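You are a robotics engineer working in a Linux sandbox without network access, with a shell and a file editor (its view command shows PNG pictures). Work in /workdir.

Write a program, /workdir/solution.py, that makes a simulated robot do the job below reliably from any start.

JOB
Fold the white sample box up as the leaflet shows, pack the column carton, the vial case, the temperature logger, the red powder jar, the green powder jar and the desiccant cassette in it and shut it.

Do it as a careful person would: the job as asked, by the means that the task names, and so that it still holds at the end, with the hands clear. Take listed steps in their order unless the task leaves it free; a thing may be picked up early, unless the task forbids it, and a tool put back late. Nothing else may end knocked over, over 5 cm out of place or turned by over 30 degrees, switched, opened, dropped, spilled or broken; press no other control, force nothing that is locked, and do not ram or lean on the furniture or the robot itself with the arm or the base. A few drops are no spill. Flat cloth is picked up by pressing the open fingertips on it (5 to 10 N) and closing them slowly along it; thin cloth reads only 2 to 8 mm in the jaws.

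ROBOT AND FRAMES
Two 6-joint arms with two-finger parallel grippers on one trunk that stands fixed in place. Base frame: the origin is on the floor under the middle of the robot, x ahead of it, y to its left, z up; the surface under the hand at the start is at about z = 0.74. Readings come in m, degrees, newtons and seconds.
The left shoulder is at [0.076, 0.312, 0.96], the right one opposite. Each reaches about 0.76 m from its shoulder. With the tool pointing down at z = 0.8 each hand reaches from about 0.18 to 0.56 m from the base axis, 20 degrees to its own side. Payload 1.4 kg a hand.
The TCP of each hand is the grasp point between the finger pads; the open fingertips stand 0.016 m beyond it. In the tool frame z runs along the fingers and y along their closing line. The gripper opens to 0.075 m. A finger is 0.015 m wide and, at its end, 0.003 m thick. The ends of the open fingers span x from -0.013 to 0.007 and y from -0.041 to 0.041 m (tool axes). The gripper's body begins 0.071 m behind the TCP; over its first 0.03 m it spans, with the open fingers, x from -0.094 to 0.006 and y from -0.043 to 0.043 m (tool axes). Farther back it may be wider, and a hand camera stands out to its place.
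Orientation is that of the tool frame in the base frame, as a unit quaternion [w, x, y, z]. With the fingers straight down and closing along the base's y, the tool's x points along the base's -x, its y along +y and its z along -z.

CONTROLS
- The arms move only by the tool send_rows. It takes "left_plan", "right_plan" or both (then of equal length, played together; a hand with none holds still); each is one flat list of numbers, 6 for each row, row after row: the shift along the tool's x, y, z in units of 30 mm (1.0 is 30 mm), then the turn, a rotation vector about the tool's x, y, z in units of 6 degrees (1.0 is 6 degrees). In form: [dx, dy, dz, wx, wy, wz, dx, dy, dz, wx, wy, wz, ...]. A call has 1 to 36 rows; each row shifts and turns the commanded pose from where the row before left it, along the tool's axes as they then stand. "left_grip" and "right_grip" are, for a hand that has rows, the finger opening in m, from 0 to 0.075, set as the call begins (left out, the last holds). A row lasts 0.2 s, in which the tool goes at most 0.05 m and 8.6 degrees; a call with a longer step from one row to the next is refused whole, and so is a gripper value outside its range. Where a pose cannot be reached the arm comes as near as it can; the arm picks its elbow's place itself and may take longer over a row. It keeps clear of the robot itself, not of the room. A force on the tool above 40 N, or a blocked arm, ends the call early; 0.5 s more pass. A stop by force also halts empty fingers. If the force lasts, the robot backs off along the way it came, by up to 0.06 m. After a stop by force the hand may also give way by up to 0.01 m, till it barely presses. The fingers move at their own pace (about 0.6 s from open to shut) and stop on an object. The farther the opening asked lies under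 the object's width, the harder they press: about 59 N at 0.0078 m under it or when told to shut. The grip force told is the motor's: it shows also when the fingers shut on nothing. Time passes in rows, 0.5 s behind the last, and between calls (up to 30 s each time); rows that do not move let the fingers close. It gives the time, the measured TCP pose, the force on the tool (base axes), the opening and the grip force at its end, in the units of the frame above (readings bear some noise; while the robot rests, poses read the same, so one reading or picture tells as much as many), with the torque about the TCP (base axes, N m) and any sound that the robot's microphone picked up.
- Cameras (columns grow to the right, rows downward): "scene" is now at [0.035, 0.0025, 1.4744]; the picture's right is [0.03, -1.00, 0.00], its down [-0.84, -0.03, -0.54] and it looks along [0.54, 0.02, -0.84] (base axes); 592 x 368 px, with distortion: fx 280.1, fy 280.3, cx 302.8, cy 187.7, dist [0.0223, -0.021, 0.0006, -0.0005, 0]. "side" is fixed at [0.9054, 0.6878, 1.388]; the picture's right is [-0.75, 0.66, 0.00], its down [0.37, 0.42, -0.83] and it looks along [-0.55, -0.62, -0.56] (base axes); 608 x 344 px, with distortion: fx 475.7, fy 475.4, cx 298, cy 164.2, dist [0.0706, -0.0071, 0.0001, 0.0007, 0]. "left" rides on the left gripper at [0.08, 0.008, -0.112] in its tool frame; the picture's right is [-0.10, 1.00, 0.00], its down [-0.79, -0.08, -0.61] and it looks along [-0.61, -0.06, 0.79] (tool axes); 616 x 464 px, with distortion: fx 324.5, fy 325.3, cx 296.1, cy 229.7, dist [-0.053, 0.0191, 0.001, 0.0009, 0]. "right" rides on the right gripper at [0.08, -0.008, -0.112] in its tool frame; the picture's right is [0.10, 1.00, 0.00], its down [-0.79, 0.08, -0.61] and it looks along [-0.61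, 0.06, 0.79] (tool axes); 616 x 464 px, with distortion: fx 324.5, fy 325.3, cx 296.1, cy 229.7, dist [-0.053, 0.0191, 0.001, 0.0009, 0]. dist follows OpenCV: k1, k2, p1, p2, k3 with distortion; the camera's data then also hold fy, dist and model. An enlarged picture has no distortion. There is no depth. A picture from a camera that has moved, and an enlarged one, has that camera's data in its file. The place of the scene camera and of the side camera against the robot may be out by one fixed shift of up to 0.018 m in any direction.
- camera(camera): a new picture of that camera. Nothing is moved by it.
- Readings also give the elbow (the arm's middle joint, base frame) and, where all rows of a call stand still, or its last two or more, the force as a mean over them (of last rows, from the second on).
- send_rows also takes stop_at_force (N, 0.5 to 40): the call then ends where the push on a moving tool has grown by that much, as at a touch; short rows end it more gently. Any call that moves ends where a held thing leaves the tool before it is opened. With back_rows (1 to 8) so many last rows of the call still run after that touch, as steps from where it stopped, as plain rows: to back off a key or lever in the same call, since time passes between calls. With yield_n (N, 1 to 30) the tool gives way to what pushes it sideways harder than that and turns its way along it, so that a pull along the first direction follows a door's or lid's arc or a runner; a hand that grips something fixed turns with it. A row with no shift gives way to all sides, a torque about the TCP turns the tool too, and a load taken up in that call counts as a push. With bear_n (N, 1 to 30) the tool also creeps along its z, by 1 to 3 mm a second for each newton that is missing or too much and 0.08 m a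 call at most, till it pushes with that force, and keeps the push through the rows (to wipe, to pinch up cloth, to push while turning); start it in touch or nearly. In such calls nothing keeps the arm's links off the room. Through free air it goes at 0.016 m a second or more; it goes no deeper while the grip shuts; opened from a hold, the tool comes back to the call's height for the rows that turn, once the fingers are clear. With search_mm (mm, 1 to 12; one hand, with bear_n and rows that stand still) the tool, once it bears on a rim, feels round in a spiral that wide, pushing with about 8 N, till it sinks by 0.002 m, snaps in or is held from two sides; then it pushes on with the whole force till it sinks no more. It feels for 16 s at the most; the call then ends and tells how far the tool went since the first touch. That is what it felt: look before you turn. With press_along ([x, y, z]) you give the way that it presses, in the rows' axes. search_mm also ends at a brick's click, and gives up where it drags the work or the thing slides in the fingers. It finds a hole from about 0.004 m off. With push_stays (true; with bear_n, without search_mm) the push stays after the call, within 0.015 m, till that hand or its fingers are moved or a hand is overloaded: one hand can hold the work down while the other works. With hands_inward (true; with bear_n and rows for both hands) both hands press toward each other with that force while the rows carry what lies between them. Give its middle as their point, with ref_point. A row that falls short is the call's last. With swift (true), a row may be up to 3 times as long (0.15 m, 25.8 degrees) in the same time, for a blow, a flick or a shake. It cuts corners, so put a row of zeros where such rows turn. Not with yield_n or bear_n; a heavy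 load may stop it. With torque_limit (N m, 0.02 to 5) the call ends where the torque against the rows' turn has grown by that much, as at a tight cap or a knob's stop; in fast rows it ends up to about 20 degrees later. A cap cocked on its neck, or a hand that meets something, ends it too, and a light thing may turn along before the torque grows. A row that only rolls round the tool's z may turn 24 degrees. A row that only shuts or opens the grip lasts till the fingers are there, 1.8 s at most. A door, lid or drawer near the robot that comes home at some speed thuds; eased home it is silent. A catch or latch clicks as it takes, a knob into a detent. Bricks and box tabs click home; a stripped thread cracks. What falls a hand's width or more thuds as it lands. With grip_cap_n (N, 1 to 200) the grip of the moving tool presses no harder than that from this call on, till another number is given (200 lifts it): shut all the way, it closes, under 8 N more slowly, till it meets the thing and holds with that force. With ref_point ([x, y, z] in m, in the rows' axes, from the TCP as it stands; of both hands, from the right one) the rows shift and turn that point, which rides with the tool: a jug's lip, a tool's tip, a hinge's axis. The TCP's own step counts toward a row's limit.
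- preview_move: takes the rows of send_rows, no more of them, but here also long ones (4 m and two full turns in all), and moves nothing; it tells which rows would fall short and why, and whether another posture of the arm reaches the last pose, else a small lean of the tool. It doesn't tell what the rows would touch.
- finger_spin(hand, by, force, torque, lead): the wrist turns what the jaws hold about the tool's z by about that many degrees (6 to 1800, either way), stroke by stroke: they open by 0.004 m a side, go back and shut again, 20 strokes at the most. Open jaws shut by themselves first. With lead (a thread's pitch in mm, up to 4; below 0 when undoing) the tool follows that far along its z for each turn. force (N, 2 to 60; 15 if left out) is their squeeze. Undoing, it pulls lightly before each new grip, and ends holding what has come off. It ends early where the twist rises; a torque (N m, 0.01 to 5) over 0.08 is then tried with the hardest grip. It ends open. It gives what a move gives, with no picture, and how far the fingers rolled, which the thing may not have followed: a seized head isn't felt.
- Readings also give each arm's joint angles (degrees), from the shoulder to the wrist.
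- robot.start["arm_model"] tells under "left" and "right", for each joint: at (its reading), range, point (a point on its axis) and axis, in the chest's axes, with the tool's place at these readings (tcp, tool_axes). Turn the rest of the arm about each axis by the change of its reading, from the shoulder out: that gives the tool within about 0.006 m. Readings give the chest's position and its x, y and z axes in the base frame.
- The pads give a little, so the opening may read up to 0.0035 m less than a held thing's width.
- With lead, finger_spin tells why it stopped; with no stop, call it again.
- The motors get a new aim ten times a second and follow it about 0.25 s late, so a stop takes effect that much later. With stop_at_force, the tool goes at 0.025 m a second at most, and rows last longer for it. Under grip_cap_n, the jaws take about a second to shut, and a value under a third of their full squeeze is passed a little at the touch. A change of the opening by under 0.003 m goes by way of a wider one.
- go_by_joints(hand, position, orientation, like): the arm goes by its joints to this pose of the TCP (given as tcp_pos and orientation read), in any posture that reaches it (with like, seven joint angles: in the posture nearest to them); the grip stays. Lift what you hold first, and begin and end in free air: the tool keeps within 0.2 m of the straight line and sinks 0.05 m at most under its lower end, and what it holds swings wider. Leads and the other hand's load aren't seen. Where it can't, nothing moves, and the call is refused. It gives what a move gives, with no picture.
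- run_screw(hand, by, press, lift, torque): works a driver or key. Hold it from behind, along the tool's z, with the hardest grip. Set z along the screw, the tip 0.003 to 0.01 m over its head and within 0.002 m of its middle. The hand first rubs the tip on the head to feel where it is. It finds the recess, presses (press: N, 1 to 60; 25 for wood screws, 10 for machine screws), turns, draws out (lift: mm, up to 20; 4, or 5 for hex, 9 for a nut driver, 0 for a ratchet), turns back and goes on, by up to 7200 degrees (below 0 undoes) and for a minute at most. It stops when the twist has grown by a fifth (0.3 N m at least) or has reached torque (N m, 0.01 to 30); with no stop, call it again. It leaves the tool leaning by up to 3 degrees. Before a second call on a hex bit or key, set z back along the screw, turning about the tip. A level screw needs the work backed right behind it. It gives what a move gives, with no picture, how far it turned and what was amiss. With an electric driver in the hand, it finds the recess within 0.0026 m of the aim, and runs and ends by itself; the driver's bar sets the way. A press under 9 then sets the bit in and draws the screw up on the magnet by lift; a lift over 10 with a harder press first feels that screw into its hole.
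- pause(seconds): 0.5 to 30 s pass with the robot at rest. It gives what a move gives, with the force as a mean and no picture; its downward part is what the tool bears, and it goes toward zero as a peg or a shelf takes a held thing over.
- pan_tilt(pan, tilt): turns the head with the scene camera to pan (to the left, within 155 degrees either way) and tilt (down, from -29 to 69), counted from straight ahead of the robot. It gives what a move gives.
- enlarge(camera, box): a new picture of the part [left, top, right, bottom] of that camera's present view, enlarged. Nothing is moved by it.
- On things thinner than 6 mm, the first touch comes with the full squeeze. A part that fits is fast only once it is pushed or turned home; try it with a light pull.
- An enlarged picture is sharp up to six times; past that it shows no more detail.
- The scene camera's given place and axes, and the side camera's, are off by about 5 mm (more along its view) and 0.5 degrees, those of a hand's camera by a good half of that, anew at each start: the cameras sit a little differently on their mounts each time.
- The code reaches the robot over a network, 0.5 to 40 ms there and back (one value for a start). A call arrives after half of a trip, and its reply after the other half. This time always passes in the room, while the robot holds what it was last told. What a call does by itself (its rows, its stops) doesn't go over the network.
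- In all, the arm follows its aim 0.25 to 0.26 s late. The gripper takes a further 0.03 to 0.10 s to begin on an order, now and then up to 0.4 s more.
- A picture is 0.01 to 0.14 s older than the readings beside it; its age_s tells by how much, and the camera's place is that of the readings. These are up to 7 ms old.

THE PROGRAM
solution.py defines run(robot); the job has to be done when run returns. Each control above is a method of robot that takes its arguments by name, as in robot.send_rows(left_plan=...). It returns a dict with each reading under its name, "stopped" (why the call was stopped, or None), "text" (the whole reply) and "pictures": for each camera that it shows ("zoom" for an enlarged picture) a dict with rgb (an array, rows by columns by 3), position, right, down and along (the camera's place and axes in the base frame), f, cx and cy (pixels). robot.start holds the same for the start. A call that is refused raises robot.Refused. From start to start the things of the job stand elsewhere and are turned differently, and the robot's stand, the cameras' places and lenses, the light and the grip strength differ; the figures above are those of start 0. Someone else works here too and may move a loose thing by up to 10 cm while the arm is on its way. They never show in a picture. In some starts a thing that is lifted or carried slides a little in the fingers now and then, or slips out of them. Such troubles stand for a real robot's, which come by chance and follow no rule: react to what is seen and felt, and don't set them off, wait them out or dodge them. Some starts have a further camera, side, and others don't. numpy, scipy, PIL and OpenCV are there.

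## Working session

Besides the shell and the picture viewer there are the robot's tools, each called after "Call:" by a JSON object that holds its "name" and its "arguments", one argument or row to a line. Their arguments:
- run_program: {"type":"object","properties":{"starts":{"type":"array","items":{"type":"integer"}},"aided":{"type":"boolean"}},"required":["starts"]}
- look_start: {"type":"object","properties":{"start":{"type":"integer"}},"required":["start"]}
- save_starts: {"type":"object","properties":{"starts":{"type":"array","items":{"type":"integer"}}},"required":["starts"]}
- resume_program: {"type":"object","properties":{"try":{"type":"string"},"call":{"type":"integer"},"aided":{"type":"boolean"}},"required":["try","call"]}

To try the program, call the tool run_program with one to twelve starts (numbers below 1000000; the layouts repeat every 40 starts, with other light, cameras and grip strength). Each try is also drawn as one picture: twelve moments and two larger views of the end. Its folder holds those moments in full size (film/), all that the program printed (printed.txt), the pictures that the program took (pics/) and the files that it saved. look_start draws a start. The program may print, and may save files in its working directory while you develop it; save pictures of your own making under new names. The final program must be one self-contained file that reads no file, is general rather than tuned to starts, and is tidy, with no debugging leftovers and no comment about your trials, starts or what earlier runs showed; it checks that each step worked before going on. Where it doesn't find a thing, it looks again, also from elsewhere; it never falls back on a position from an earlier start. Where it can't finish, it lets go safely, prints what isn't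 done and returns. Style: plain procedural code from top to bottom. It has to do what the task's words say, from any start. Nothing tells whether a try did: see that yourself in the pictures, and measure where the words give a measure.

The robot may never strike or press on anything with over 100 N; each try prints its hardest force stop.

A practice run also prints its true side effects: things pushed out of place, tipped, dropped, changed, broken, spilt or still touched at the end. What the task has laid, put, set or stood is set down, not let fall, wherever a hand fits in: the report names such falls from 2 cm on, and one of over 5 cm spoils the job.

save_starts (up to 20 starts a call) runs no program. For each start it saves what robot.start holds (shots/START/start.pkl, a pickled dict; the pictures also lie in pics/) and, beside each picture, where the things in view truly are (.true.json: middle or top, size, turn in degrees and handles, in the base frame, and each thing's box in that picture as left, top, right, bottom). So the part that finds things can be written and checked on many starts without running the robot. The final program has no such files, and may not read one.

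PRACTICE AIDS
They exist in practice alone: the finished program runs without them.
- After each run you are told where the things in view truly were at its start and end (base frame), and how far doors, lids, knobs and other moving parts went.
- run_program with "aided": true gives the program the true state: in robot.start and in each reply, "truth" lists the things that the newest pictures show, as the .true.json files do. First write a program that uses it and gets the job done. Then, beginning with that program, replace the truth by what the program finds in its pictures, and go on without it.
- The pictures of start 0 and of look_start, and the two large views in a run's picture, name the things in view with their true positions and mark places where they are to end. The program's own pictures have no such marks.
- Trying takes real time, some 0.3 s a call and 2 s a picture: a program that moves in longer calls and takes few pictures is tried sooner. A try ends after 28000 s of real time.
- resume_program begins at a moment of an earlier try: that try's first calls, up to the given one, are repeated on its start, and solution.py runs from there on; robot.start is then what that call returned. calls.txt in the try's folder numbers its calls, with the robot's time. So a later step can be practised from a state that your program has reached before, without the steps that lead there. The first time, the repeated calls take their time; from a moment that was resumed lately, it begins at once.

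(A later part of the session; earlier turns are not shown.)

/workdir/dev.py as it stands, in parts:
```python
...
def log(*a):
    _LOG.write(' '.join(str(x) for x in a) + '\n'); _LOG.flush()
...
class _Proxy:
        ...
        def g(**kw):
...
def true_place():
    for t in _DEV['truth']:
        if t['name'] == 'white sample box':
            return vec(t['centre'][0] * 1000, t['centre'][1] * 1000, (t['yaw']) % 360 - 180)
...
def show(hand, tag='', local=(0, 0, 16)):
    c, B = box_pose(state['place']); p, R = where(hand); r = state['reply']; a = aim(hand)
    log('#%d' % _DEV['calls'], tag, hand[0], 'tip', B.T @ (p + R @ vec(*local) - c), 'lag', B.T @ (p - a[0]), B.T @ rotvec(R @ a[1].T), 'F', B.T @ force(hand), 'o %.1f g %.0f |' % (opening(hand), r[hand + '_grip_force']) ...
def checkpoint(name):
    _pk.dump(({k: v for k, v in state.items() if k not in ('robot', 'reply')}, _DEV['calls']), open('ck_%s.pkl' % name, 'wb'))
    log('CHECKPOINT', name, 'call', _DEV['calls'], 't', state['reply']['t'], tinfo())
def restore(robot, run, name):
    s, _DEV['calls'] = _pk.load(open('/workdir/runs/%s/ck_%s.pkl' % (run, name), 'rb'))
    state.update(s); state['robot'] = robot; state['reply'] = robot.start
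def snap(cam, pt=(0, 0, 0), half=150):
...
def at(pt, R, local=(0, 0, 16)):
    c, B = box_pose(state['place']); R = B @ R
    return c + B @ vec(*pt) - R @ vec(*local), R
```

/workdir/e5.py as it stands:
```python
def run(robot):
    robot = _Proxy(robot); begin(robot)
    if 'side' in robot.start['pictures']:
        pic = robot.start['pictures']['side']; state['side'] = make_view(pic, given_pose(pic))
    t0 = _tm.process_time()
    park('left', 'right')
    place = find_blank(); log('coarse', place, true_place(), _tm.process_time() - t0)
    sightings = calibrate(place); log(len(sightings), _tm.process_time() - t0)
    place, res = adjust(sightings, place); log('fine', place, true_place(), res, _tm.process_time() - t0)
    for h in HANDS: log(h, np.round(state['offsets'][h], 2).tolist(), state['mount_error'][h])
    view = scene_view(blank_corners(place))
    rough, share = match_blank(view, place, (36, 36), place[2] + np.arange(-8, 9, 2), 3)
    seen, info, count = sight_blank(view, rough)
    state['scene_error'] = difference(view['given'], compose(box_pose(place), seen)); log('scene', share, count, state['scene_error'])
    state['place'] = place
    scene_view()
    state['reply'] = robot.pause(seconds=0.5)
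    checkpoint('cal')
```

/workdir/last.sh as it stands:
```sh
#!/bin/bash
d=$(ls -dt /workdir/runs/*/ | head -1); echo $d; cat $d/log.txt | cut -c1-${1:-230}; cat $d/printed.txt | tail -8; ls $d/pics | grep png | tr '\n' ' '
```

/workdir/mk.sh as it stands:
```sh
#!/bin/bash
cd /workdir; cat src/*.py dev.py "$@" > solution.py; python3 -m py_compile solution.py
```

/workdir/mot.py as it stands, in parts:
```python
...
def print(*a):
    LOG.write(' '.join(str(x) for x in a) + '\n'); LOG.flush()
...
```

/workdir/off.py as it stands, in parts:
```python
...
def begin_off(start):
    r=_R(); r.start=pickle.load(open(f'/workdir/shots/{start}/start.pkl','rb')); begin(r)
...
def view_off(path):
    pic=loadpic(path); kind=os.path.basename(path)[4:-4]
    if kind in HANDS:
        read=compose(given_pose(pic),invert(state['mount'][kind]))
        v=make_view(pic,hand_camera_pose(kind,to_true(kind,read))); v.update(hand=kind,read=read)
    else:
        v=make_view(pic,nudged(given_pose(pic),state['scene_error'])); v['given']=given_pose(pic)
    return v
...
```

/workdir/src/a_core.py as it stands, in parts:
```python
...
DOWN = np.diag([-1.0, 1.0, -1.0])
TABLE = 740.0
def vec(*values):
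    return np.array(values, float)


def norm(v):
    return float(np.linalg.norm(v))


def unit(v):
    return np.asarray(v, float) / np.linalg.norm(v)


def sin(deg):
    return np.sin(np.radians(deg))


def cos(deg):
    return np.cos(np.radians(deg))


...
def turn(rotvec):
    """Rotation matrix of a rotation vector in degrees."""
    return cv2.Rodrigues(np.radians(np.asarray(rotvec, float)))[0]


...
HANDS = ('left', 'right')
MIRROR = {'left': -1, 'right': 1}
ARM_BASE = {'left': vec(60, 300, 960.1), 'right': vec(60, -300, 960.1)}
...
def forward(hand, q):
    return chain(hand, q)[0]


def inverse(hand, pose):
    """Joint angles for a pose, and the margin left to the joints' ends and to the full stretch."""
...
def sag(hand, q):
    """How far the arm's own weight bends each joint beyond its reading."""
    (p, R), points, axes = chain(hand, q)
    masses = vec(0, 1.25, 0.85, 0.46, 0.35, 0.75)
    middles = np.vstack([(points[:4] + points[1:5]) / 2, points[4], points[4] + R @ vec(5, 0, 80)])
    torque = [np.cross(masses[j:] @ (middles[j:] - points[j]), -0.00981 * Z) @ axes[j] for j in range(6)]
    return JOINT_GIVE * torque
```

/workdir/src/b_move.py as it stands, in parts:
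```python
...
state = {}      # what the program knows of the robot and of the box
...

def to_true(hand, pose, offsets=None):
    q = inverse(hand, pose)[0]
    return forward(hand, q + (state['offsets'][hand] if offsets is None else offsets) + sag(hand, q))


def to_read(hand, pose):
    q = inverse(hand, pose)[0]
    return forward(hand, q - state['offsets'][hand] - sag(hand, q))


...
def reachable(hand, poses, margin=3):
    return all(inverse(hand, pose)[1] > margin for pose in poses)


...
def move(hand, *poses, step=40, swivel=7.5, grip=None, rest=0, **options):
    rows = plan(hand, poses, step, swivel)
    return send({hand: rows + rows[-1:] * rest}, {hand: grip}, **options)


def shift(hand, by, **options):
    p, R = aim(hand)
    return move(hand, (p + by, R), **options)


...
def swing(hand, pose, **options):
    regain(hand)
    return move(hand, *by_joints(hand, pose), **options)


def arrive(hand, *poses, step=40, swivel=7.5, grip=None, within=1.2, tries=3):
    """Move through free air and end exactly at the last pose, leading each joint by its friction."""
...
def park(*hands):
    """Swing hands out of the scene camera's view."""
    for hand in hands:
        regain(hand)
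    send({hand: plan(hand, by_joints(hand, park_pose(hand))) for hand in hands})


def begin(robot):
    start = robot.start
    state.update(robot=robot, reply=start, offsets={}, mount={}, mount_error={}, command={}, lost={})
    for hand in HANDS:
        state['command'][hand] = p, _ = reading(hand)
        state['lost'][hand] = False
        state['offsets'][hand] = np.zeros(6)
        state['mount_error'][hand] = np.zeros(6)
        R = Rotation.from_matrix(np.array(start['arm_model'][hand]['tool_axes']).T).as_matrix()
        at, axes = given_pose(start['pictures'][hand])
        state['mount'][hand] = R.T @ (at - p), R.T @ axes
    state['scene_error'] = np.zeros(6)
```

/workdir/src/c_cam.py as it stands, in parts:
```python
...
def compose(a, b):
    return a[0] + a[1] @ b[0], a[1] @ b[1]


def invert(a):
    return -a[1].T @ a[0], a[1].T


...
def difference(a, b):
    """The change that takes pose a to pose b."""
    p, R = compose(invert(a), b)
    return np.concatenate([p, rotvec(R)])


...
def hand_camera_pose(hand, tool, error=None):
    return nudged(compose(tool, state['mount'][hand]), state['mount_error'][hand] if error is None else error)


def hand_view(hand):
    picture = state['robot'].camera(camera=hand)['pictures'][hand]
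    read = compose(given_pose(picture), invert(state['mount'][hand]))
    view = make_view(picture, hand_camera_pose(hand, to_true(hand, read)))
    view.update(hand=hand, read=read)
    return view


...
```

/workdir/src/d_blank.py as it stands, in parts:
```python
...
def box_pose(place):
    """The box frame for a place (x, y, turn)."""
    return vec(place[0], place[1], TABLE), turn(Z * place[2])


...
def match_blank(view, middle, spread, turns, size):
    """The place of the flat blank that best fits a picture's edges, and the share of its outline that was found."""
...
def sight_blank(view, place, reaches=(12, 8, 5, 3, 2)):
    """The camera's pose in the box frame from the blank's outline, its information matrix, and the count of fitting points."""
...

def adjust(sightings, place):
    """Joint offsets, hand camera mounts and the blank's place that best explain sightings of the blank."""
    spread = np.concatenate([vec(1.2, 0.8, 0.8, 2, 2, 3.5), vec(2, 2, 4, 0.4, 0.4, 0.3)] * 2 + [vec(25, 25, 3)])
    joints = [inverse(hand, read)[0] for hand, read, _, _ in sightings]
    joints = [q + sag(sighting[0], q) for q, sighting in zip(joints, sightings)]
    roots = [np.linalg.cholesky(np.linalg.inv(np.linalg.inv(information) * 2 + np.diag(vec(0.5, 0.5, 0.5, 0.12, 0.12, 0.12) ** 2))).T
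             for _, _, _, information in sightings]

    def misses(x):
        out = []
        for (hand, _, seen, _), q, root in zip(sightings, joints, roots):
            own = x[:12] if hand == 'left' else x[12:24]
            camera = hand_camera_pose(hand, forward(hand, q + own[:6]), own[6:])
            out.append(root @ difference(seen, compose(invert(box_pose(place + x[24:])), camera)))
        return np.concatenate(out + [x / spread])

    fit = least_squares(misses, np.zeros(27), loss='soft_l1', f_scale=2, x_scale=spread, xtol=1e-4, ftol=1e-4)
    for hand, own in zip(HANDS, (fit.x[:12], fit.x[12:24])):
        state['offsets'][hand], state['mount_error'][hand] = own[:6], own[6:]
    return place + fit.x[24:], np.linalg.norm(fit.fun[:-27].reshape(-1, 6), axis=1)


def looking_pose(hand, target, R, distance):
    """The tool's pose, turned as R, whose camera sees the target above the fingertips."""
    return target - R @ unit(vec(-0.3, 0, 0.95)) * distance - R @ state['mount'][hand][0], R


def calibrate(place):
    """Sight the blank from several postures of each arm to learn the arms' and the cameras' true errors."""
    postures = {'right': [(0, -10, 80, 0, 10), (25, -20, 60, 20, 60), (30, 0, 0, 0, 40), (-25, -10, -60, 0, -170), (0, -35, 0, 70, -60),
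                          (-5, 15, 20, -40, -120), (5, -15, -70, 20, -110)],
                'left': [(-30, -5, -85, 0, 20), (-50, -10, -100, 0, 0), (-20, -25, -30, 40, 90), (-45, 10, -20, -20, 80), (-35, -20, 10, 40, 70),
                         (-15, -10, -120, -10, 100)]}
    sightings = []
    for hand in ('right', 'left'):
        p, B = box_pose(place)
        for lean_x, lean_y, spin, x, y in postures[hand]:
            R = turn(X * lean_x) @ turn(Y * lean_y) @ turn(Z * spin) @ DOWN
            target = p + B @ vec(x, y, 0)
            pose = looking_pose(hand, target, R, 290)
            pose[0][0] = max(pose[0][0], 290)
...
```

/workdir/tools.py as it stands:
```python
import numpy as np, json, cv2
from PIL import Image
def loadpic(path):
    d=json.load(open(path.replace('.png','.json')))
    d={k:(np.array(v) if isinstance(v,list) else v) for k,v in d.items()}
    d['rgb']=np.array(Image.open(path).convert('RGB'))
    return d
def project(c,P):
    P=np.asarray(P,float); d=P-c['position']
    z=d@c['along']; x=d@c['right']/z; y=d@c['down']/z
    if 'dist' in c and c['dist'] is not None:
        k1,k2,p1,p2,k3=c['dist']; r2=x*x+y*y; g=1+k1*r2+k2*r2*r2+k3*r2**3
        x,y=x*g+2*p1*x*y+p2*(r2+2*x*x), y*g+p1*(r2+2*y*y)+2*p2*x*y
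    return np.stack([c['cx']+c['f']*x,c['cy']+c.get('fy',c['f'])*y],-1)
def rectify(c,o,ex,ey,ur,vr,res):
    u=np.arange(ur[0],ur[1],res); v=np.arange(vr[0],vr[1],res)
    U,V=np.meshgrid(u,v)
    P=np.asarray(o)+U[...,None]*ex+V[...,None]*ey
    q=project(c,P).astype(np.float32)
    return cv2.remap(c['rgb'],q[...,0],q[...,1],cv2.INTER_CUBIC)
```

```bash
cd /workdir; cat > a9.py <<'E'
from off import *
begin_off(17)
r=pickle.load(open('shots/17/start.pkl','rb'))
print(r['chest position'] if 'chest position' in r else [k for k in r], r['arm_model']['right']['joints'][0] if 'joints' in r['arm_model']['right'] else r['arm_model']['right'])
for h in HANDS: print(forward(h,np.array(r[h+'_joint angles'])[[0,1,3,4,5,6]])[0], np.array(r[h+'_tcp_pos'])*1000)
S=pickle.load(open('v/S17.pkl','rb'))
def adj(sightings, place, ps, bs):
    spread = np.concatenate([vec(1.2, 0.8, 0.8, 2, 2, 3.5), vec(2, 2, 4, 0.4, 0.4, 0.3)] * 2 + [ps]+[bs]*2)
    joints = [inverse(hand, read)[0] for hand, read, _, _ in sightings]
    joints = [q + sag(sighting[0], q) for q, sighting in zip(joints, sightings)]
    roots = [np.linalg.cholesky(np.linalg.inv(np.linalg.inv(information) * 2 + np.diag(vec(0.5, 0.5, 0.5, 0.12, 0.12, 0.12) ** 2))).T for _, _, _, information in sightings]
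    def misses(x):
        out = []
        for (hand, _, seen, _), q,root in zip(sightings, joints, roots):
            own = x[:12] if hand == 'left' else x[12:24]; g=x[27:33] if hand=='left' else x[33:39]
            p,R=forward(hand, q + own[:6]); G=turn(g[3:])
            camera = hand_camera_pose(hand, (G@(p-ARM_BASE[hand])+ARM_BASE[hand]+g[:3],G@R), own[6:])
            out.append(root @ difference(seen, compose(invert(box_pose(place + x[24:27])), camera)))
        return np.concatenate(out + [x / spread])
    fit = least_squares(misses, np.zeros(39), loss='soft_l1', f_scale=2, x_scale=spread)
    cov=np.linalg.inv(fit.jac.T@fit.jac)
    np.set_printoptions(precision=2)
    print('cost %.1f'%fit.cost, place+fit.x[24:27], np.sqrt(np.diag(cov))[24:27]); print(' L',fit.x[:12],fit.x[27:33]); print(' R',fit.x[12:24],fit.x[33:39]); print(np.linalg.norm(fit.fun[:-39].reshape(-1, 6), axis=1))
adj(S,vec(433,-177,-5),vec(.3,.3,.3),vec(10,10,10,1e-3,1e-3,1e-3))
adj(S,vec(433,-177,-5),vec(.3,.3,.3),vec(10,10,10,1,1,1))
E
python3 a9.py; grep -n "box" runs/007_start17/calls.txt | head -3; head -c 600 runs/007_start17/calls.txt
```

```text
[-0.0001, 0.0001, 0.96] {'at': [41.34, 11.38, 0.0, 84.25, 83.63, 89.47, 41.27], 'range': [[-148.0, 173.0], [-88.0, 118.0], [0.0, 0.0], [2.0, 175.0], [-88.0, 88.0], [2.0, 178.0], [-118.0, 118.0]], 'point': [[0.06, -0.3, -0.0409], [0.075, -0.2868, 0.0], [0.075, -0.2868, 0.0], [0.1141, -0.2524, 0.2588], [0.3016, -0.0874, 0.2945], [0.332, -0.0607, 0.221], [0.3025, -0.0863, 0.1852]], 'axis': [[0.0, 0.0, 1.0], [-0.6605, 0.7508, 0.0], [0.0, 0.0, 0.0], [-0.6605, 0.7508, 0.0], [-0.6605, 0.7508, 0.0], [-0.7508, -0.6604, -0.0129], [0.0035, 0.0155, -0.9999]], 'slides': [False, False, False, False, False, False, False], 'tcp': [0.2589, -0.0843, 0.054], 'tool_axes':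 [[-1.0, -0.0012, -0.0035], [-0.0013, 0.9999, 0.0155], [0.0035, 0.0155, -0.9999]]}
[354.4 178.8 953.1] [354.2 179.1 953.1]
[ 258.9  -84.2 1013.8] [ 259.   -84.2 1013.8]
cost 23.6 [ 432.99 -177.     -5.  ] [0.3  0.3  0.27]
 L [ 0.94 -0.81  0.26 -0.12  3.13 -6.33 -1.61  0.75 -0.64  0.11 -0.4  -0.02] [ 2.41 -5.53 -0.36  0.   -0.   -0.  ]
 R [ 0.37 -1.09  0.94  3.69  1.86  0.18  0.7  -0.08 -4.65  0.02  0.14  0.02] [17.    1.74 -1.58  0.   -0.    0.  ]
[1.11 0.75 1.28 2.44 2.03 1.02 1.75 2.16 0.84 1.14 1.11 1.1  1.66]
cost 22.8 [ 432.99 -177.     -5.  ] [0.3  0.3  0.27]
 L [ 0.61 -0.47  0.24 -0.13  3.07 -6.22 -1.53  0.66 -0.68  0.08 -0.37 -0.01] [ 2.73 -4.86 -0.51 -0.09 -0.34 -0.42]
 R [ 0.22 -0.94  0.92  3.72  1.91  0.18  0.74 -0.04 -4.7   0.    0.14  0.02] [16.98  1.83 -1.81  0.08 -0.14  0.15]
[1.2  0.82 1.37 2.35 1.93 1.15 1.62 2.15 1.09 1.01 1.08 1.24 1.63]
1 3.8 s send_rows
2 4.8 s pan_tilt
3 4.9 s camera
4 10.1 s send_rows
5 10.1 s camera
6 12.8 s send_rows
7 12.8 s camera
8 16.2 s send_rows
9 16.2 s camera
10 19.7 s send_rows
11 19.7 s camera
12 22.7 s send_rows
13 22.7 s camera
14 25.4 s send_rows
15 25.4 s camera
16 29.6 s send_rows
17 29.6 s camera
18 32.6 s send_rows
19 38.2 s send_rows
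20 38.2 s camera
21 40.0 s send_rows
22 40.0 s camera
23 43.4 s send_rows
24 43.5 s camera
25 46.1 s send_rows
26 46.1 s camera
27 48.7 s send_rows
28 48.7 s camera
29 53.7 s send_rows
30 53.8 s camera
31 59.2 s send_rows
32 59.7 s enlarge
33 59.8 s camera
```

View /workdir/runs/007_start17/film.png

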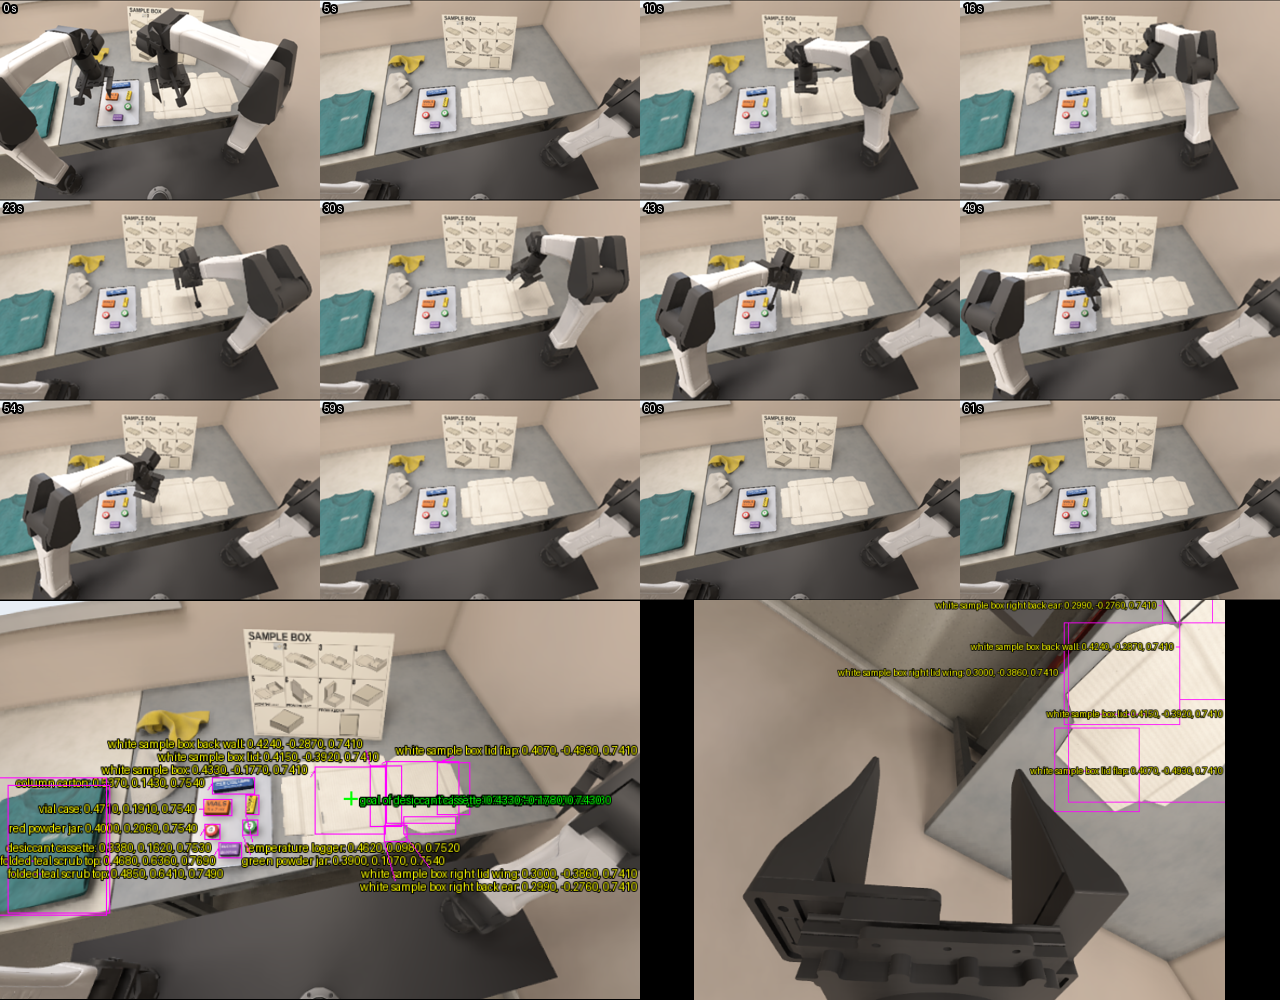

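```bash
cd /workdir; cat >> a9.py <<'E'
for h,off,sh in (('left',vec(0.94,-0.81,0.26,-0.12,3.13,-6.33),vec(2.4,-5.5,-.4)),('right',vec(0.37,-1.09,0.94,3.69,1.86,0.18),vec(17,1.7,-1.6))):
    for P in [(400,150,800),(400,300,800),(400,0,800),(300,300,900),(500,300,800),(350,300,1000)]:
        pose=vec(*P)*vec(1,-MIRROR[h],1),DOWN
        q=inverse(h,pose)[0]
        print(h,P,forward(h,q+off+sag(h,q))[0]+sh-pose[0],forward(h,q+off)[0]+sh-pose[0])
E
python3 a9.py | tail -12
```

```text
left (400, 150, 800) [4.85 1.81 1.5 ] [4.72 1.85 3.26]
left (400, 300, 800) [4.12 2.88 2.33] [3.89 2.88 3.79]
left (400, 0, 800) [4.47 0.22 0.89] [4.58 0.1  3.64]
left (300, 300, 900) [3.66 4.53 2.04] [2.74 4.54 2.25]
left (500, 300, 800) [4.06 1.24 2.39] [4.19 1.24 5.06]
left (350, 300, 1000) [2.83 3.72 2.32] [1.8  3.74 2.89]
right (400, 150, 800) [ 1.13 -7.72  3.06] [ 0.98 -7.77  4.77]
right (400, 300, 800) [-1.27 -1.48  3.69] [-1.51 -1.49  5.09]
right (400, 0, 800) [  4.65 -11.13   2.4 ] [  4.76 -11.01   5.07]
right (300, 300, 900) [-1.59 -2.13  2.56] [-2.51 -2.14  2.75]
right (500, 300, 800) [-0.48 -0.83  3.91] [-0.36 -0.83  6.49]
right (350, 300, 1000) [-1.65 -1.81  2.95] [-2.68 -1.82  3.5 ]
```

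```bash
cd /workdir; python3 - <<'E'
s=open('src/b_move.py').read()
s=s.replace('''def to_true(hand, pose, offsets=None):
    q = inverse(hand, pose)[0]
    return forward(hand, q + (state['offsets'][hand] if offsets is None else offsets) + sag(hand, q))


def to_read(hand, pose):
    q = inverse(hand, pose)[0]
    return forward(hand, q - state['offsets'][hand] - sag(hand, q))
''','''def to_true(hand, pose):
    q = inverse(hand, pose)[0]
    p, R = forward(hand, q + state['offsets'][hand] + sag(hand, q))
    return p + state['base_error'][hand], R


def to_read(hand, pose):
    q = inverse(hand, (pose[0] - state['base_error'][hand], pose[1]))[0] - state['offsets'][hand]
    return forward(hand, q - sag(hand, q))
''')
s=s.replace("offsets={}, mount={}","offsets={}, base_error={}, mount={}")
s=s.replace("        state['offsets'][hand] = np.zeros(6)\n","        state['offsets'][hand] = np.zeros(6)\n        state['base_error'][hand] = np.zeros(3)\n")
s=s.replace("return all(inverse(hand, pose)[1] > margin for pose in poses)","return all(min(inverse(hand, pose)[1], inverse(hand, to_read(hand, pose))[1]) > margin for pose in poses)")
open('src/b_move.py','w').write(s)
s=open('src/d_blank.py').read()
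i=s.index('def adjust(')
s=s[:i]+'''def adjust(sightings, place):
    """Fit the arms' errors, the hand cameras' mounts and the blank's place to sightings of the blank."""
    spread = np.concatenate([vec(1.2, 0.8, 0.8, 2, 2, 3.5), vec(2, 2, 4, 0.4, 0.4, 0.3), vec(4, 4, 4)] * 2 + [vec(25, 25, 3)])
    usual = {hand: inverse(hand, (vec(400, -250 * MIRROR[hand], 830), DOWN))[0] for hand in HANDS}
    joints = [inverse(view['hand'], view['read'])[0] for view, _, _ in sightings]
    joints = [q + sag(sighting[0]['hand'], q) for q, sighting in zip(joints, sightings)]
    roots = [np.linalg.cholesky(np.linalg.inv(np.linalg.inv(information) * 2 + np.diag(vec(0.5, 0.5, 0.5, 0.12, 0.12, 0.12) ** 2))).T
             for _, _, information in sightings]

    def unpack(x):
        return {hand: (own[:6], own[6:12], own[12:] + forward(hand, usual[hand])[0] - forward(hand, usual[hand] + own[:6])[0])
                for hand, own in zip(HANDS, (x[:15], x[15:30]))}

    def misses(x):
        errors, out = unpack(x), []
        for (view, seen, _), q, root in zip(sightings, joints, roots):
            offsets, mount, base = errors[view['hand']]
            p, R = forward(view['hand'], q + offsets)
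            camera = hand_camera_pose(view['hand'], (p + base, R), mount)
            out.append(root @ difference(seen, compose(invert(box_pose(place + x[30:])), camera)))
        return np.concatenate(out + [x / spread])

    fit = least_squares(misses, np.zeros(33), loss='soft_l1', f_scale=2, x_scale=spread, xtol=1e-4, ftol=1e-4)
    for hand, errors in unpack(fit.x).items():
        state['offsets'][hand], state['mount_error'][hand], state['base_error'][hand] = errors
    return place + fit.x[30:], np.linalg.norm(fit.fun[:-33].reshape(-1, 6), axis=1)


def looking_pose(hand, target, R, distance):
    """The tool's pose, turned as R, whose camera sees the target above the fingertips."""
    return target - R @ unit(vec(-0.3, 0, 0.95)) * distance - R @ state['mount'][hand][0], R


def survey(place):
    """Pictures of the blank from several postures of each arm."""
    postures = {'right': [(-25, -10, -60, 0, -170), (-5, 15, 20, -40, -120), (5, -15, -70, 20, -110), (0, -35, 0, 70, -60), (30, 0, 0, 0, 40),
                          (25, -20, 60, 20, 90), (0, -10, 80, 30, 110)],
                'left': [(-15, -10, -120, -10, 100), (-30, -5, -85, 0, 20), (-50, -10, -100, 0, 0), (-20, -25, -30, 40, 90), (-45, 10, -20, -20, 80),
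                         (-35, -20, 10, 40, 70)]}
    views = []
    p, B = box_pose(place)
    for hand in ('right', 'left'):
        for lean_x, lean_y, spin, x, y in postures[hand]:
            R = turn(X * lean_x) @ turn(Y * lean_y) @ turn(Z * spin) @ DOWN
            pose = looking_pose(hand, p + B @ vec(x, y, 0), R, 290)
            pose[0][0] = max(pose[0][0], 290)
            pose[0][2] = max(pose[0][2], TABLE + 100)
            toward = unit((ARM_BASE[hand] - pose[0]) * vec(1, 1, 0))
            options = [(pose[0] + toward * back, R) for back in range(0, 121, 20)]
            pose = next((option for option in options if reachable(hand, [option], 6)), None)
            if pose is not None and swing(hand, pose, rest=2, grip=75):
                views.append(hand_view(hand))
        park(hand)
    return views


def sighting(view, place, spread):
    """Find the blank's outline in a hand camera's picture, up to `spread` mm from where it is expected."""
    view['pose'] = hand_camera_pose(view['hand'], to_true(view['hand'], view['read']))
    turns = 2 * np.arange(-(spread // 10), spread // 10 + 1)
    rough, _ = match_blank(view, place, (spread, spread), place[2] + turns, 3)
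    seen, information, count = sight_blank(view, rough)
    return (view, seen, information), count


def calibrate(views, guess):
    """Learn the true errors of the arms and of their cameras. Gives the blank's place and the sightings that agree."""
    place, sightings = guess, []
    for hand in ('right', 'left'):
        own = [view for view in views if view['hand'] == hand]
        first = sorted((sighting(view, place, 60) for view in own), key=lambda found: -found[1])
        sightings += [found for found, count in first[:3] if count > 100]
        if sightings:
            place, _ = adjust(sightings, guess)
    for limit in (12, 6):
        sightings = [found for found, count in (sighting(view, place, 20) for view in views) if count > 80]
        if not sightings:
            break
        place, misses = adjust(sightings, guess)
        sightings = [found for found, miss in zip(sightings, misses) if miss < limit]
    if sightings:
        place, _ = adjust(sightings, guess)
    return place, sightings
'''
open('src/d_blank.py','w').write(s)
E
cat > a8.py <<'E'
from off import *
import time
begin_off(17)
V=[view_off(f) for f in sorted(glob.glob('runs/007_start17/pics/0*_[lr]*.png')) if '/000' not in f]
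t=time.time()
place,S=calibrate(V,vec(455,-165,-6)); print(place,len(S),adjust(S,place)[1],time.time()-t)
for h in HANDS: print(h,np.round(state['offsets'][h],2).tolist(),state['mount_error'][h],state['base_error'][h])
E
python3 a8.py
python3 - <<'E'
s=open('/workdir/e5.py').read()
s=s.replace("""    sightings = calibrate(place); log(len(sightings), _tm.process_time() - t0)
    place, res = adjust(sightings, place); log('fine', place, true_place(), res, _tm.process_time() - t0)
""","""    views = survey(place)
    place, sightings = calibrate(views, place); log(len(views), len(sightings), _tm.process_time() - t0)
    place, res = adjust(sightings, place); log('fine', place, true_place(), res, _tm.process_time() - t0)
""").replace("state['mount_error'][h])","state['mount_error'][h], state['base_error'][h])")
open('/workdir/e5.py','w').write(s)
E
./mk.sh e5.py
```

```text
[ 433.2 -176.    -4.6] 12 [1.2 0.7 1.2 2.5 1.8 0.8 1.3 2.1 0.8 1.1 1.2 1. ] 8.479775667190552
left [0.48, -0.89, 0.28, -0.05, 3.13, -6.32] [-1.5  1.  -0.8  0.1 -0.4 -0. ] [-1.2 -8.  -1.1]
right [0.86, -1.09, 1.06, 3.55, 1.8, 0.19] [ 0.6 -0.1 -4.8  0.   0.1 -0. ] [18.3 -0.4 -1.2]
```

Call:
{"name": "run_program", "arguments": {
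  "starts": [17,7],
  "aided": true
}}

```text
start 17: the program ran to its end; ended at 66 s after 34 calls; force stops 0; side effects: none; picture: runs/008_start17/film.png
truly, at the start (base frame, m): white sample box middle [0.433, -0.177, 0.741], turned 175.0 degrees; column carton middle [0.537, 0.143, 0.754], turned -93.0 degrees; white sample box inside top [0.433, -0.178, 0.743], turned 175.0 degrees; vial case middle [0.471, 0.191, 0.754], turned -102.0 degrees; temperature logger middle [0.462, 0.098, 0.752], turned -16.0 degrees; red powder jar middle [0.4, 0.206, 0.754], turned -96.0 degrees; green powder jar middle [0.39, 0.107, 0.754], turned -96.0 degrees; desiccant cassette middle [0.338, 0.162, 0.753], turned -101.0 degrees; steel sample tray middle [0.437, 0.152, 0.746], turned -96.0 degrees; white sample box right front ear middle [0.317, -0.054, 0.741], turned to -0.0 degrees (shut 90.0, open 0.0); white sample box right side middle [0.307, -0.166, 0.741], turned to 0.0 degrees (shut 90.0, open 0.0); white sample box inner wall middle [0.446, -0.012, 0.741], turned to -0.0 degrees (shut 90.0, open 0.0); white sample box wall top middle [0.444, -0.039, 0.741], turned to -0.0 degrees (shut 90.0, open 0.0); white sample box front wall middle [0.442, -0.066, 0.741], turned to -0.0 degrees (shut 90.0, open 0.0); white sample box right back ear middle [0.299, -0.276, 0.741], turned to 0.0 degrees (shut 90.0, open 0.0); white sample box back wall middle [0.424, -0.287, 0.741], turned to -0.0 degrees (shut 90.0, open 0.0)
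truly, at the end (base frame, m): white sample box middle [0.433, -0.177, 0.741], turned 175.0 degrees; column carton middle [0.537, 0.143, 0.754], turned -93.0 degrees; white sample box inside top [0.433, -0.178, 0.743], turned 175.0 degrees; vial case middle [0.471, 0.191, 0.754], turned -102.0 degrees; temperature logger middle [0.462, 0.098, 0.752], turned -16.0 degrees; red powder jar middle [0.4, 0.206, 0.754], turned -96.0 degrees; green powder jar middle [0.39, 0.107, 0.754], turned -96.0 degrees; desiccant cassette middle [0.338, 0.162, 0.753], turned -101.0 degrees; white sample box right lid wing middle [0.3, -0.386, 0.741], turned to 0.0 degrees (shut 90.0, open 0.0); white sample box lid flap middle [0.407, -0.493, 0.741], turned to 0.0 degrees (shut 90.0, open 0.0); white sample box right back ear middle [0.299, -0.276, 0.741], turned to 0.0 degrees (shut 90.0, open 0.0); white sample box lid middle [0.415, -0.392, 0.741], turned to 0.0 degrees (shut 90.0, open 0.0); folded teal scrub top middle [0.468, 0.636, 0.769], turned -89.0 degrees; folded teal scrub top middle [0.485, 0.641, 0.749], turned -91.0 degrees
truly, parts that move: white sample box right front ear turns from 90 (shut) to 0 (open) degrees: -0 at the start, -0 to -0 on the way, -0 at the end; white sample box right side turns from 90 (shut) to 0 (open) degrees: 0 at the start, 0 to 0 on the way, 0 at the end; white sample box inner wall turns from 90 (shut) to 0 (open) degrees: -0 at the start, -0 to -0 on the way, -0 at the end; white sample box wall top turns from 90 (shut) to 0 (open) degrees: -0 at the start, -0 to -0 on the way, -0 at the end; white sample box front wall turns from 90 (shut) to 0 (open) degrees: -0 at the start, -0 to -0 on the way, -0 at the end; white sample box right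 back ear turns from 90 (shut) to 0 (open) degrees: 0 at the start, 0 to 0 on the way, 0 at the end; white sample box back wall turns from 90 (shut) to 0 (open) degrees: -0 at the start, -0 to -0 on the way, -0 at the end; white sample box right lid wing turns from 90 (shut) to 0 (open) degrees: 0 at the start, 0 to 0 on the way, 0 at the end

start 7: the program ran to its end; ended at 66 s after 34 calls; force stops 0; side effects: none; picture: runs/008_start7/film.png
truly, at the start (base frame, m): white sample box middle [0.436, -0.177, 0.741], turned -169.0 degrees; column carton middle [0.554, 0.166, 0.754], turned -84.0 degrees; white sample box inside top [0.436, -0.179, 0.743], turned -169.0 degrees; vial case middle [0.482, 0.204, 0.754], turned -93.0 degrees; temperature logger middle [0.487, 0.11, 0.752], turned -7.0 degrees; red powder jar middle [0.409, 0.208, 0.754], turned -87.0 degrees; green powder jar middle [0.415, 0.109, 0.754], turned -87.0 degrees; desiccant cassette middle [0.354, 0.155, 0.753], turned -92.0 degrees; white sample box right front ear middle [0.291, -0.09, 0.741], turned to -0.0 degrees (shut 90.0, open 0.0); white sample box right side middle [0.312, -0.201, 0.741], turned to 0.0 degrees (shut 90.0, open 0.0); white sample box front wall middle [0.415, -0.068, 0.741], turned to -0.0 degrees (shut 90.0, open 0.0); steel sample tray middle [0.454, 0.161, 0.746], turned -87.0 degrees; white sample box wall top middle [0.41, -0.041, 0.741], turned to -0.0 degrees (shut 90.0, open 0.0); white sample box inner wall middle [0.405, -0.015, 0.741], turned to -0.0 degrees (shut 90.0, open 0.0); white sample box right back ear middle [0.333, -0.309, 0.741], turned to 0.0 degrees (shut 90.0, open 0.0); white sample box back wall middle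 [0.456, -0.286, 0.741], turned to -0.0 degrees (shut 90.0, open 0.0)
truly, at the end (base frame, m): white sample box middle [0.436, -0.177, 0.741], turned -169.0 degrees; column carton middle [0.554, 0.166, 0.754], turned -84.0 degrees; white sample box inside top [0.436, -0.179, 0.743], turned -169.0 degrees; vial case middle [0.482, 0.204, 0.754], turned -93.0 degrees; temperature logger middle [0.487, 0.11, 0.752], turned -7.0 degrees; red powder jar middle [0.409, 0.208, 0.754], turned -87.0 degrees; green powder jar middle [0.415, 0.109, 0.754], turned -87.0 degrees; desiccant cassette middle [0.354, 0.155, 0.753], turned -92.0 degrees; white sample box right lid wing middle [0.363, -0.414, 0.741], turned to 0.0 degrees (shut 90.0, open 0.0); white sample box right back ear middle [0.333, -0.309, 0.741], turned to 0.0 degrees (shut 90.0, open 0.0); folded teal scrub top middle [0.469, 0.636, 0.769], turned -89.0 degrees; white sample box lid flap middle [0.495, -0.489, 0.741], turned to 0.0 degrees (shut 90.0, open 0.0); folded teal scrub top middle [0.486, 0.641, 0.749], turned -91.0 degrees; white sample box lid middle [0.476, -0.39, 0.741], turned to 0.0 degrees (shut 90.0, open 0.0)
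truly, parts that move: white sample box right front ear turns from 90 (shut) to 0 (open) degrees: -0 at the start, -0 to -0 on the way, -0 at the end; white sample box right side turns from 90 (shut) to 0 (open) degrees: 0 at the start, 0 to 0 on the way, 0 at the end; white sample box front wall turns from 90 (shut) to 0 (open) degrees: -0 at the start, -0 to -0 on the way, -0 at the end; white sample box wall top turns from 90 (shut) to 0 (open) degrees: -0 at the start, -0 to -0 on the way, -0 at the end; white sample box inner wall turns from 90 (shut) to 0 (open) degrees: -0 at the start, -0 to -0 on the way, -0 at the end; white sample box right back ear turns from 90 (shut) to 0 (open) degrees: 0 at the start, 0 to 0 on the way, 0 at the end; white sample box back wall turns from 90 (shut) to 0 (open) degrees: -0 at the start, -0 to -0 on the way, -0 at the end; white sample box right lid wing turns from 90 (shut) to 0 (open) degrees: 0 at the start, 0 to 0 on the way, 0 at the end
```

```bash
cd /workdir; cat runs/008_start17/log.txt runs/008_start7/log.txt
```

```text
coarse [ 455. -165.   -6.] [ 433. -177.   -5.] 0.43230989300000006
13 13 8.097091316
fine [ 432.9 -175.9   -4.5] [ 433. -177.   -5.] [1.5 2.1 1.4 2.1 1.3 1.7 1.6 1.5 1.8 2.1 0.5 1.1 1.4] 8.879585009
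left [0.55, -0.83, 0.2, -0.03, 3.19, -6.28] [-1.4  1.1 -0.8  0.1 -0.4 -0. ] [-1.6 -7.5 -1.2]
right [0.79, -0.97, 1.01, 3.52, 1.85, 0.21] [ 0.7 -0.  -5.4  0.   0.1  0. ] [18.2 -0.1 -1.3]
scene 0.839413 374 [15.1  9.9 -3.2 -0.2  0.1 -0. ]
CHECKPOINT cal call 34 t 65.8  box [ 433. -177.   -5.]
coarse [ 445. -175.   12.] [ 436. -177.   11.] 0.47011937400000015
13 13 8.189242158
fine [ 435.8 -175.3   10.8] [ 436. -177.   11.] [0.4 2.6 1.2 1.8 0.7 1.5 1.7 0.9 1.8 1.2 1.6 2.  1.6] 8.918089957
left [0.68, -0.86, 0.4, -3.83, 3.11, -3.53] [ 1.5 -1.3 -1.3 -0.  -0.2 -0.2] [-16.4  -3.6   1.2]
right [0.53, -1.11, 0.96, 2.22, 1.83, 0.4] [-0.1  3.3 -5.7  0.3 -0.3 -0.1] [12.5  1.7 -0.8]
scene 0.8057202 374 [-0.1 -1.5  8.4 -0.7  0.4 -0.1]
CHECKPOINT cal call 34 t 65.7  box [ 436. -177.   11.]
```

```bash
cd /workdir; cat >> dev.py <<'E'
def tool(spin, lean=0, toward=0):
    """box-frame orientation: spin about z, then top of the tool leans `lean` deg toward azimuth `toward`"""
    return turn(vec(-sin(toward), cos(toward), 0) * lean) @ turn(Z * spin) @ DOWN
def margin(hand, pose): return inverse(hand, to_read(hand, pose))[1]
E
cat > e6.py <<'E'
def run(robot):
    robot = _Proxy(robot); restore(robot, '008_start17', 'cal')
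    RL = tool(30, 35, 110)
    log(margin('left', at((40, 60, 0), RL)), inverse('left', at((40, 60, 0), RL))[0])
    swing('left', at((40, 60, 60), RL), grip=0)
    arrive('left', at((40, 60, 8), RL)); show('left', 'above')
    move('left', at((40, 60, -30), RL), step=8, rest=2); show('left', 'press')
    w = 75; loc = (-3, w / 2, 16)
    R = tool(90, 8, 180)
    swing('right', at((-157, -50, 70), R, loc), grip=w)
    arrive('right', at((-157, -50, 6), R, loc)); show('right', 'above', loc)
    move('right', at((-157, -50, -4), R, loc), step=3, rest=1); show('right', 'down', loc)
    snap('scene', (-100, -20, 20), 130); snap('side', (-100, -20, 20), 130)
    checkpoint('a')
    for x in (-151, -147, -143, -140):
        move('right', at((x, -50, -4), R, loc), step=3); show('right', 'in', loc)
    snap('right')
    r = 48.5 - 8
    for a in range(0, 91, 6):
        move('right', at((-101.5 - r * cos(a), -50, r * sin(a)), R, loc), step=3); show('right', 'arc %d' % a, loc)
        if a in (30, 60, 90): snap('right')
    snap('scene', (-100, -20, 20), 130)
    shift('right', vec(-30, 0, 0), step=10); show('right', 'back', loc)
    robot.pause(seconds=3); show('right', 'later', loc)
E
./mk.sh e6.py
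```

```text
(no output)
```

Call:
{"name": "resume_program", "arguments": {
  "try": "008_start17",
  "call": 34,
  "aided": true
}}

```text
start 17: the program ran to its end; ended at 109 s after 38 calls; force stops 0; side effects: sample box is still touched; picture: runs/009_start17/film.png
truly, at the start (base frame, m): white sample box middle [0.433, -0.177, 0.741], turned 175.0 degrees; column carton middle [0.537, 0.143, 0.754], turned -93.0 degrees; white sample box inside top [0.433, -0.178, 0.743], turned 175.0 degrees; vial case middle [0.471, 0.191, 0.754], turned -102.0 degrees; temperature logger middle [0.462, 0.098, 0.752], turned -16.0 degrees; red powder jar middle [0.4, 0.206, 0.754], turned -96.0 degrees; green powder jar middle [0.39, 0.107, 0.754], turned -96.0 degrees; desiccant cassette middle [0.338, 0.162, 0.753], turned -101.0 degrees; steel sample tray middle [0.437, 0.152, 0.746], turned -96.0 degrees; white sample box right front ear middle [0.317, -0.054, 0.741], turned to -0.0 degrees (shut 90.0, open 0.0); white sample box right side middle [0.307, -0.166, 0.741], turned to 0.0 degrees (shut 90.0, open 0.0); white sample box inner wall middle [0.446, -0.012, 0.741], turned to -0.0 degrees (shut 90.0, open 0.0); white sample box wall top middle [0.444, -0.039, 0.741], turned to -0.0 degrees (shut 90.0, open 0.0); white sample box front wall middle [0.442, -0.066, 0.741], turned to -0.0 degrees (shut 90.0, open 0.0); white sample box right back ear middle [0.299, -0.276, 0.741], turned to 0.0 degrees (shut 90.0, open 0.0); white sample box back wall middle [0.424, -0.287, 0.741], turned to -0.0 degrees (shut 90.0, open 0.0)
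truly, at the end (base frame, m): white sample box middle [0.438, -0.187, 0.741], turned 174.0 degrees; column carton middle [0.537, 0.143, 0.754], turned -93.0 degrees; white sample box inside top [0.438, -0.188, 0.743], turned 174.0 degrees; vial case middle [0.471, 0.191, 0.754], turned -102.0 degrees; temperature logger middle [0.462, 0.098, 0.752], turned -16.0 degrees; red powder jar middle [0.4, 0.206, 0.754], turned -96.0 degrees; green powder jar middle [0.39, 0.107, 0.754], turned -96.0 degrees; desiccant cassette middle [0.338, 0.162, 0.753], turned -101.0 degrees; white sample box front wall middle [0.451, -0.077, 0.741], turned to 0.0 degrees (shut 90.0, open 0.0); white sample box right side middle [0.314, -0.173, 0.742], turned to 0.0 degrees (shut 90.0, open 0.0); white sample box wall top middle [0.453, -0.049, 0.742], turned to -0.0 degrees (shut 90.0, open 0.0); white sample box right back ear middle [0.302, -0.283, 0.742], turned to 0.0 degrees (shut 90.0, open 0.0); white sample box left front ear middle [0.575, -0.089, 0.742], turned to 0.0 degrees (shut 90.0, open 0.0); white sample box inner wall middle [0.456, -0.023, 0.742], turned to -0.0 degrees (shut 90.0, open 0.0); white sample box left side middle [0.563, -0.2, 0.742], turned to 0.0 degrees (shut 90.0, open 0.0); white sample box back wall middle [0.426, -0.297, 0.741], turned to 0.0 degrees (shut 90.0, open 0.0)
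truly, parts that move: white sample box right front ear turns from 90 (shut) to 0 (open) degrees: -0 at the start, -0 to -0 on the way, 0 at the end; white sample box right side turns from 90 (shut) to 0 (open) degrees: 0 at the start, 0 to 0 on the way, 0 at the end; white sample box inner wall turns from 90 (shut) to 0 (open) degrees: -0 at the start, -0 to -0 on the way, -0 at the end; white sample box wall top turns from 90 (shut) to 0 (open) degrees: -0 at the start, -0 to -0 on the way, -0 at the end; white sample box front wall turns from 90 (shut) to 0 (open) degrees: -0 at the start, -0 to -0 on the way, 0 at the end; white sample box right back ear turns from 90 (shut) to 0 (open) degrees: 0 at the start, 0 to 0 on the way, 0 at the end; white sample box back wall turns from 90 (shut) to 0 (open) degrees: -0 at the start, -0 to -0 on the way, 0 at the end; white sample box right lid wing turns from 90 (shut) to 0 (open) degrees: 0 at the start, 0 to 0 on the way, 0 at the end
```

```bash
cd /workdir; ./last.sh
```

```text
/workdir/runs/009_start17/
46.53521582228673 [35.  67.1 63.  21.4 68.6 65.9]
#39 above l tip [41.2 59.4  7.2] lag [ 2.6 -0.7 -3.8] [-0.3 -0.3 -0.3] F [ 1.7 -0.6  0.5] o 0.0 g 35 |  box [ 433. -177.   -5.]
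#40 press l tip [52.2 49.1  4.3] lag [ 11.8 -10.1  33.6] [-3.2 -2.7 -0.8] F [-1.6  1.   5. ] o 0.0 g 35 |  box [ 438. -186.   -6.]
#42 above r tip [-157.2  -50.     6.5] lag [3.5 2.8 3.7] [ 0.5 -0.4 -0.2] F [-1.2 -0.2  0.8] o 75.0 g 0 |  box [ 438. -187.   -6.]
#43 down r tip [-156.3  -49.6    0.4] lag [0.8 0.4 4.4] [0.1 0.1 0. ] F [-1.5  0.9  3.9] o 75.0 g 0 |  box [ 438. -187.   -6.]
CHECKPOINT a call 45 t 84.9  box [ 438. -187.   -6.]
#46 in r tip [-155.5  -50.1    0.1] lag [-4.2 -0.1  3.7] [ 0.   0.7 -0. ] F [-3.   1.1  5.3] o 75.0 g 0 |  box [ 438. -187.   -6.]
#47 in r tip [-155.4  -50.3    0.1] lag [-7.8 -0.4  3.1] [ 0.1  1.6 -0.2] F [-3.1  0.4  6. ] o 75.0 g 0 |  box [ 438. -187.   -6.]
#48 in r tip [-155.3  -50.5    0.2] lag [-11.4  -0.8   2.6] [ 0.1  2.6 -0.4] F [-4.2  1.6  5.8] o 75.0 g 0 |  box [ 438. -187.   -6.]
#49 in r tip [-155.1  -50.6    0.2] lag [-14.   -1.    2.2] [ 0.3  3.2 -0.5] F [-3.8  1.8  6. ] o 75.0 g 0 |  box [ 438. -187.   -6.]
#51 arc 0 r tip [-155.1  -50.5    0.9] lag [-12.   -0.9  -1.1] [ 0.3  3.2 -0.5] F [-2.3  1.3  2.7] o 75.0 g 0 |  box [ 438. -187.   -6.]
#52 arc 6 r tip [-150.7  -52.1    1.5] lag [-8.2 -2.2 -4.2] [-0.1  2.3 -0.1] F [ 0.4  0.9 -1.4] o 75.0 g 0 |  box [ 438. -187.   -6.]
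#53 arc 12 r tip [-146.   -51.     5.4] lag [-4.5 -1.1 -3.7] [ 0.1  1.1 -0.2] F [ 0.2  0.4 -1.3] o 75.0 g 0 |  box [ 438. -187.   -6.]
#54 arc 18 r tip [-144.9  -50.4    9.3] lag [-4.5 -0.5 -3.8] [ 0.1  1.  -0.1] F [ 0.2 -0.1 -2. ] o 75.0 g 0 |  box [ 438. -187.   -6.]
#55 arc 24 r tip [-142.8  -49.8   13.2] lag [-4.   0.1 -3.8] [ 0.1  0.9 -0.1] F [-0.3  0.5  0.6] o 75.0 g 0 |  box [ 438. -187.   -6.]
#56 arc 30 r tip [-141.4  -49.7   16.1] lag [-4.5  0.1 -4.7] [ 0.2  0.9 -0.1] F [ 0.2  0.  -1.9] o 75.0 g 0 |  box [ 438. -187.   -6.]
#58 arc 36 r tip [-139.7  -50.7   20.1] lag [-5.1 -0.8 -4.3] [ 0.   0.9 -0.1] F [-0.7  1.  -0.6] o 75.0 g 0 |  box [ 438. -187.   -6.]
#59 arc 42 r tip [-136.1  -50.3   23.4] lag [-4.1 -0.5 -4.3] [ 0.   0.9 -0.2] F [-0.2 -0.1 -0.5] o 75.0 g 0 |  box [ 438. -187.   -6.]
#60 arc 48 r tip [-133.9  -51.2   25.8] lag [-4.9 -1.4 -4.9] [-0.   1.  -0.2] F [-0.4 -0.4 -1. ] o 75.0 g 0 |  box [ 438. -187.   -6.]
#61 arc 54 r tip [-129.5  -50.7   28.8] lag [-3.9 -0.9 -4.5] [ 0.1  0.8 -0.2] F [ 0.4  0.9 -0.8] o 75.0 g 0 |  box [ 438. -187.   -6.]
#62 arc 60 r tip [-124.3  -50.4   32.3] lag [-2.3 -0.4 -3.1] [ 0.1  0.6 -0.1] F [-0.5  0.6 -0.3] o 75.0 g 0 |  box [ 438. -187.   -6.]
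#64 arc 66 r tip [-120.2  -50.    34.5] lag [-2.1 -0.2 -2.7] [ 0.3  0.4 -0.1] F [-1.5  0.4  0.1] o 75.0 g 0 |  box [ 438. -187.   -6.]
#65 arc 72 r tip [-117.1  -49.5   37.8] lag [-2.9  0.3 -0.9] [ 0.3  0.4 -0.2] F [ 0.3  0.2 -0.1] o 75.0 g 0 |  box [ 438. -187.   -6.]
#66 arc 78 r tip [-112.4  -49.7   39.8] lag [-2.5 -0.1  0.1] [ 0.4  0.  -0.3] F [-0.5 -0.9  0.5] o 75.0 g 0 |  box [ 438. -187.   -6.]
#67 arc 84 r tip [-107.4  -50.3   40.4] lag [-1.7 -0.5  0.1] [ 0.4 -0.  -0.1] F [-0.7 -1.2 -0.2] o 75.0 g 0 |  box [ 438. -187.   -6.]
#68 arc 90 r tip [-102.7  -49.4   40.2] lag [-1.2  0.4 -0.3] [ 0.3 -0.1 -0.1] F [-0.8 -0.3  0.6] o 75.0 g 0 |  box [ 438. -187.   -6.]
#71 back r tip [-132.4  -54.1   39.7] lag [-0.7 -1.7 -1.3] [-0.1  0.8 -0.1] F [ 1.7 -0.6 -0.7] o 75.0 g 0 |  box [ 438. -187.   -6.]
#72 later r tip [-132.4  -54.1   39.7] lag [-0.7 -1.7 -1.3] [-0.1  0.8 -0.1] F [ 1.7 -0.6 -0.7] o 75.0 g 0 |  box [ 438. -187.   -6.]
056_zoom.png 057_zoom.png 063_right.png 071_right.png 077_right.png 084_right.png 085_zoom.png 
```

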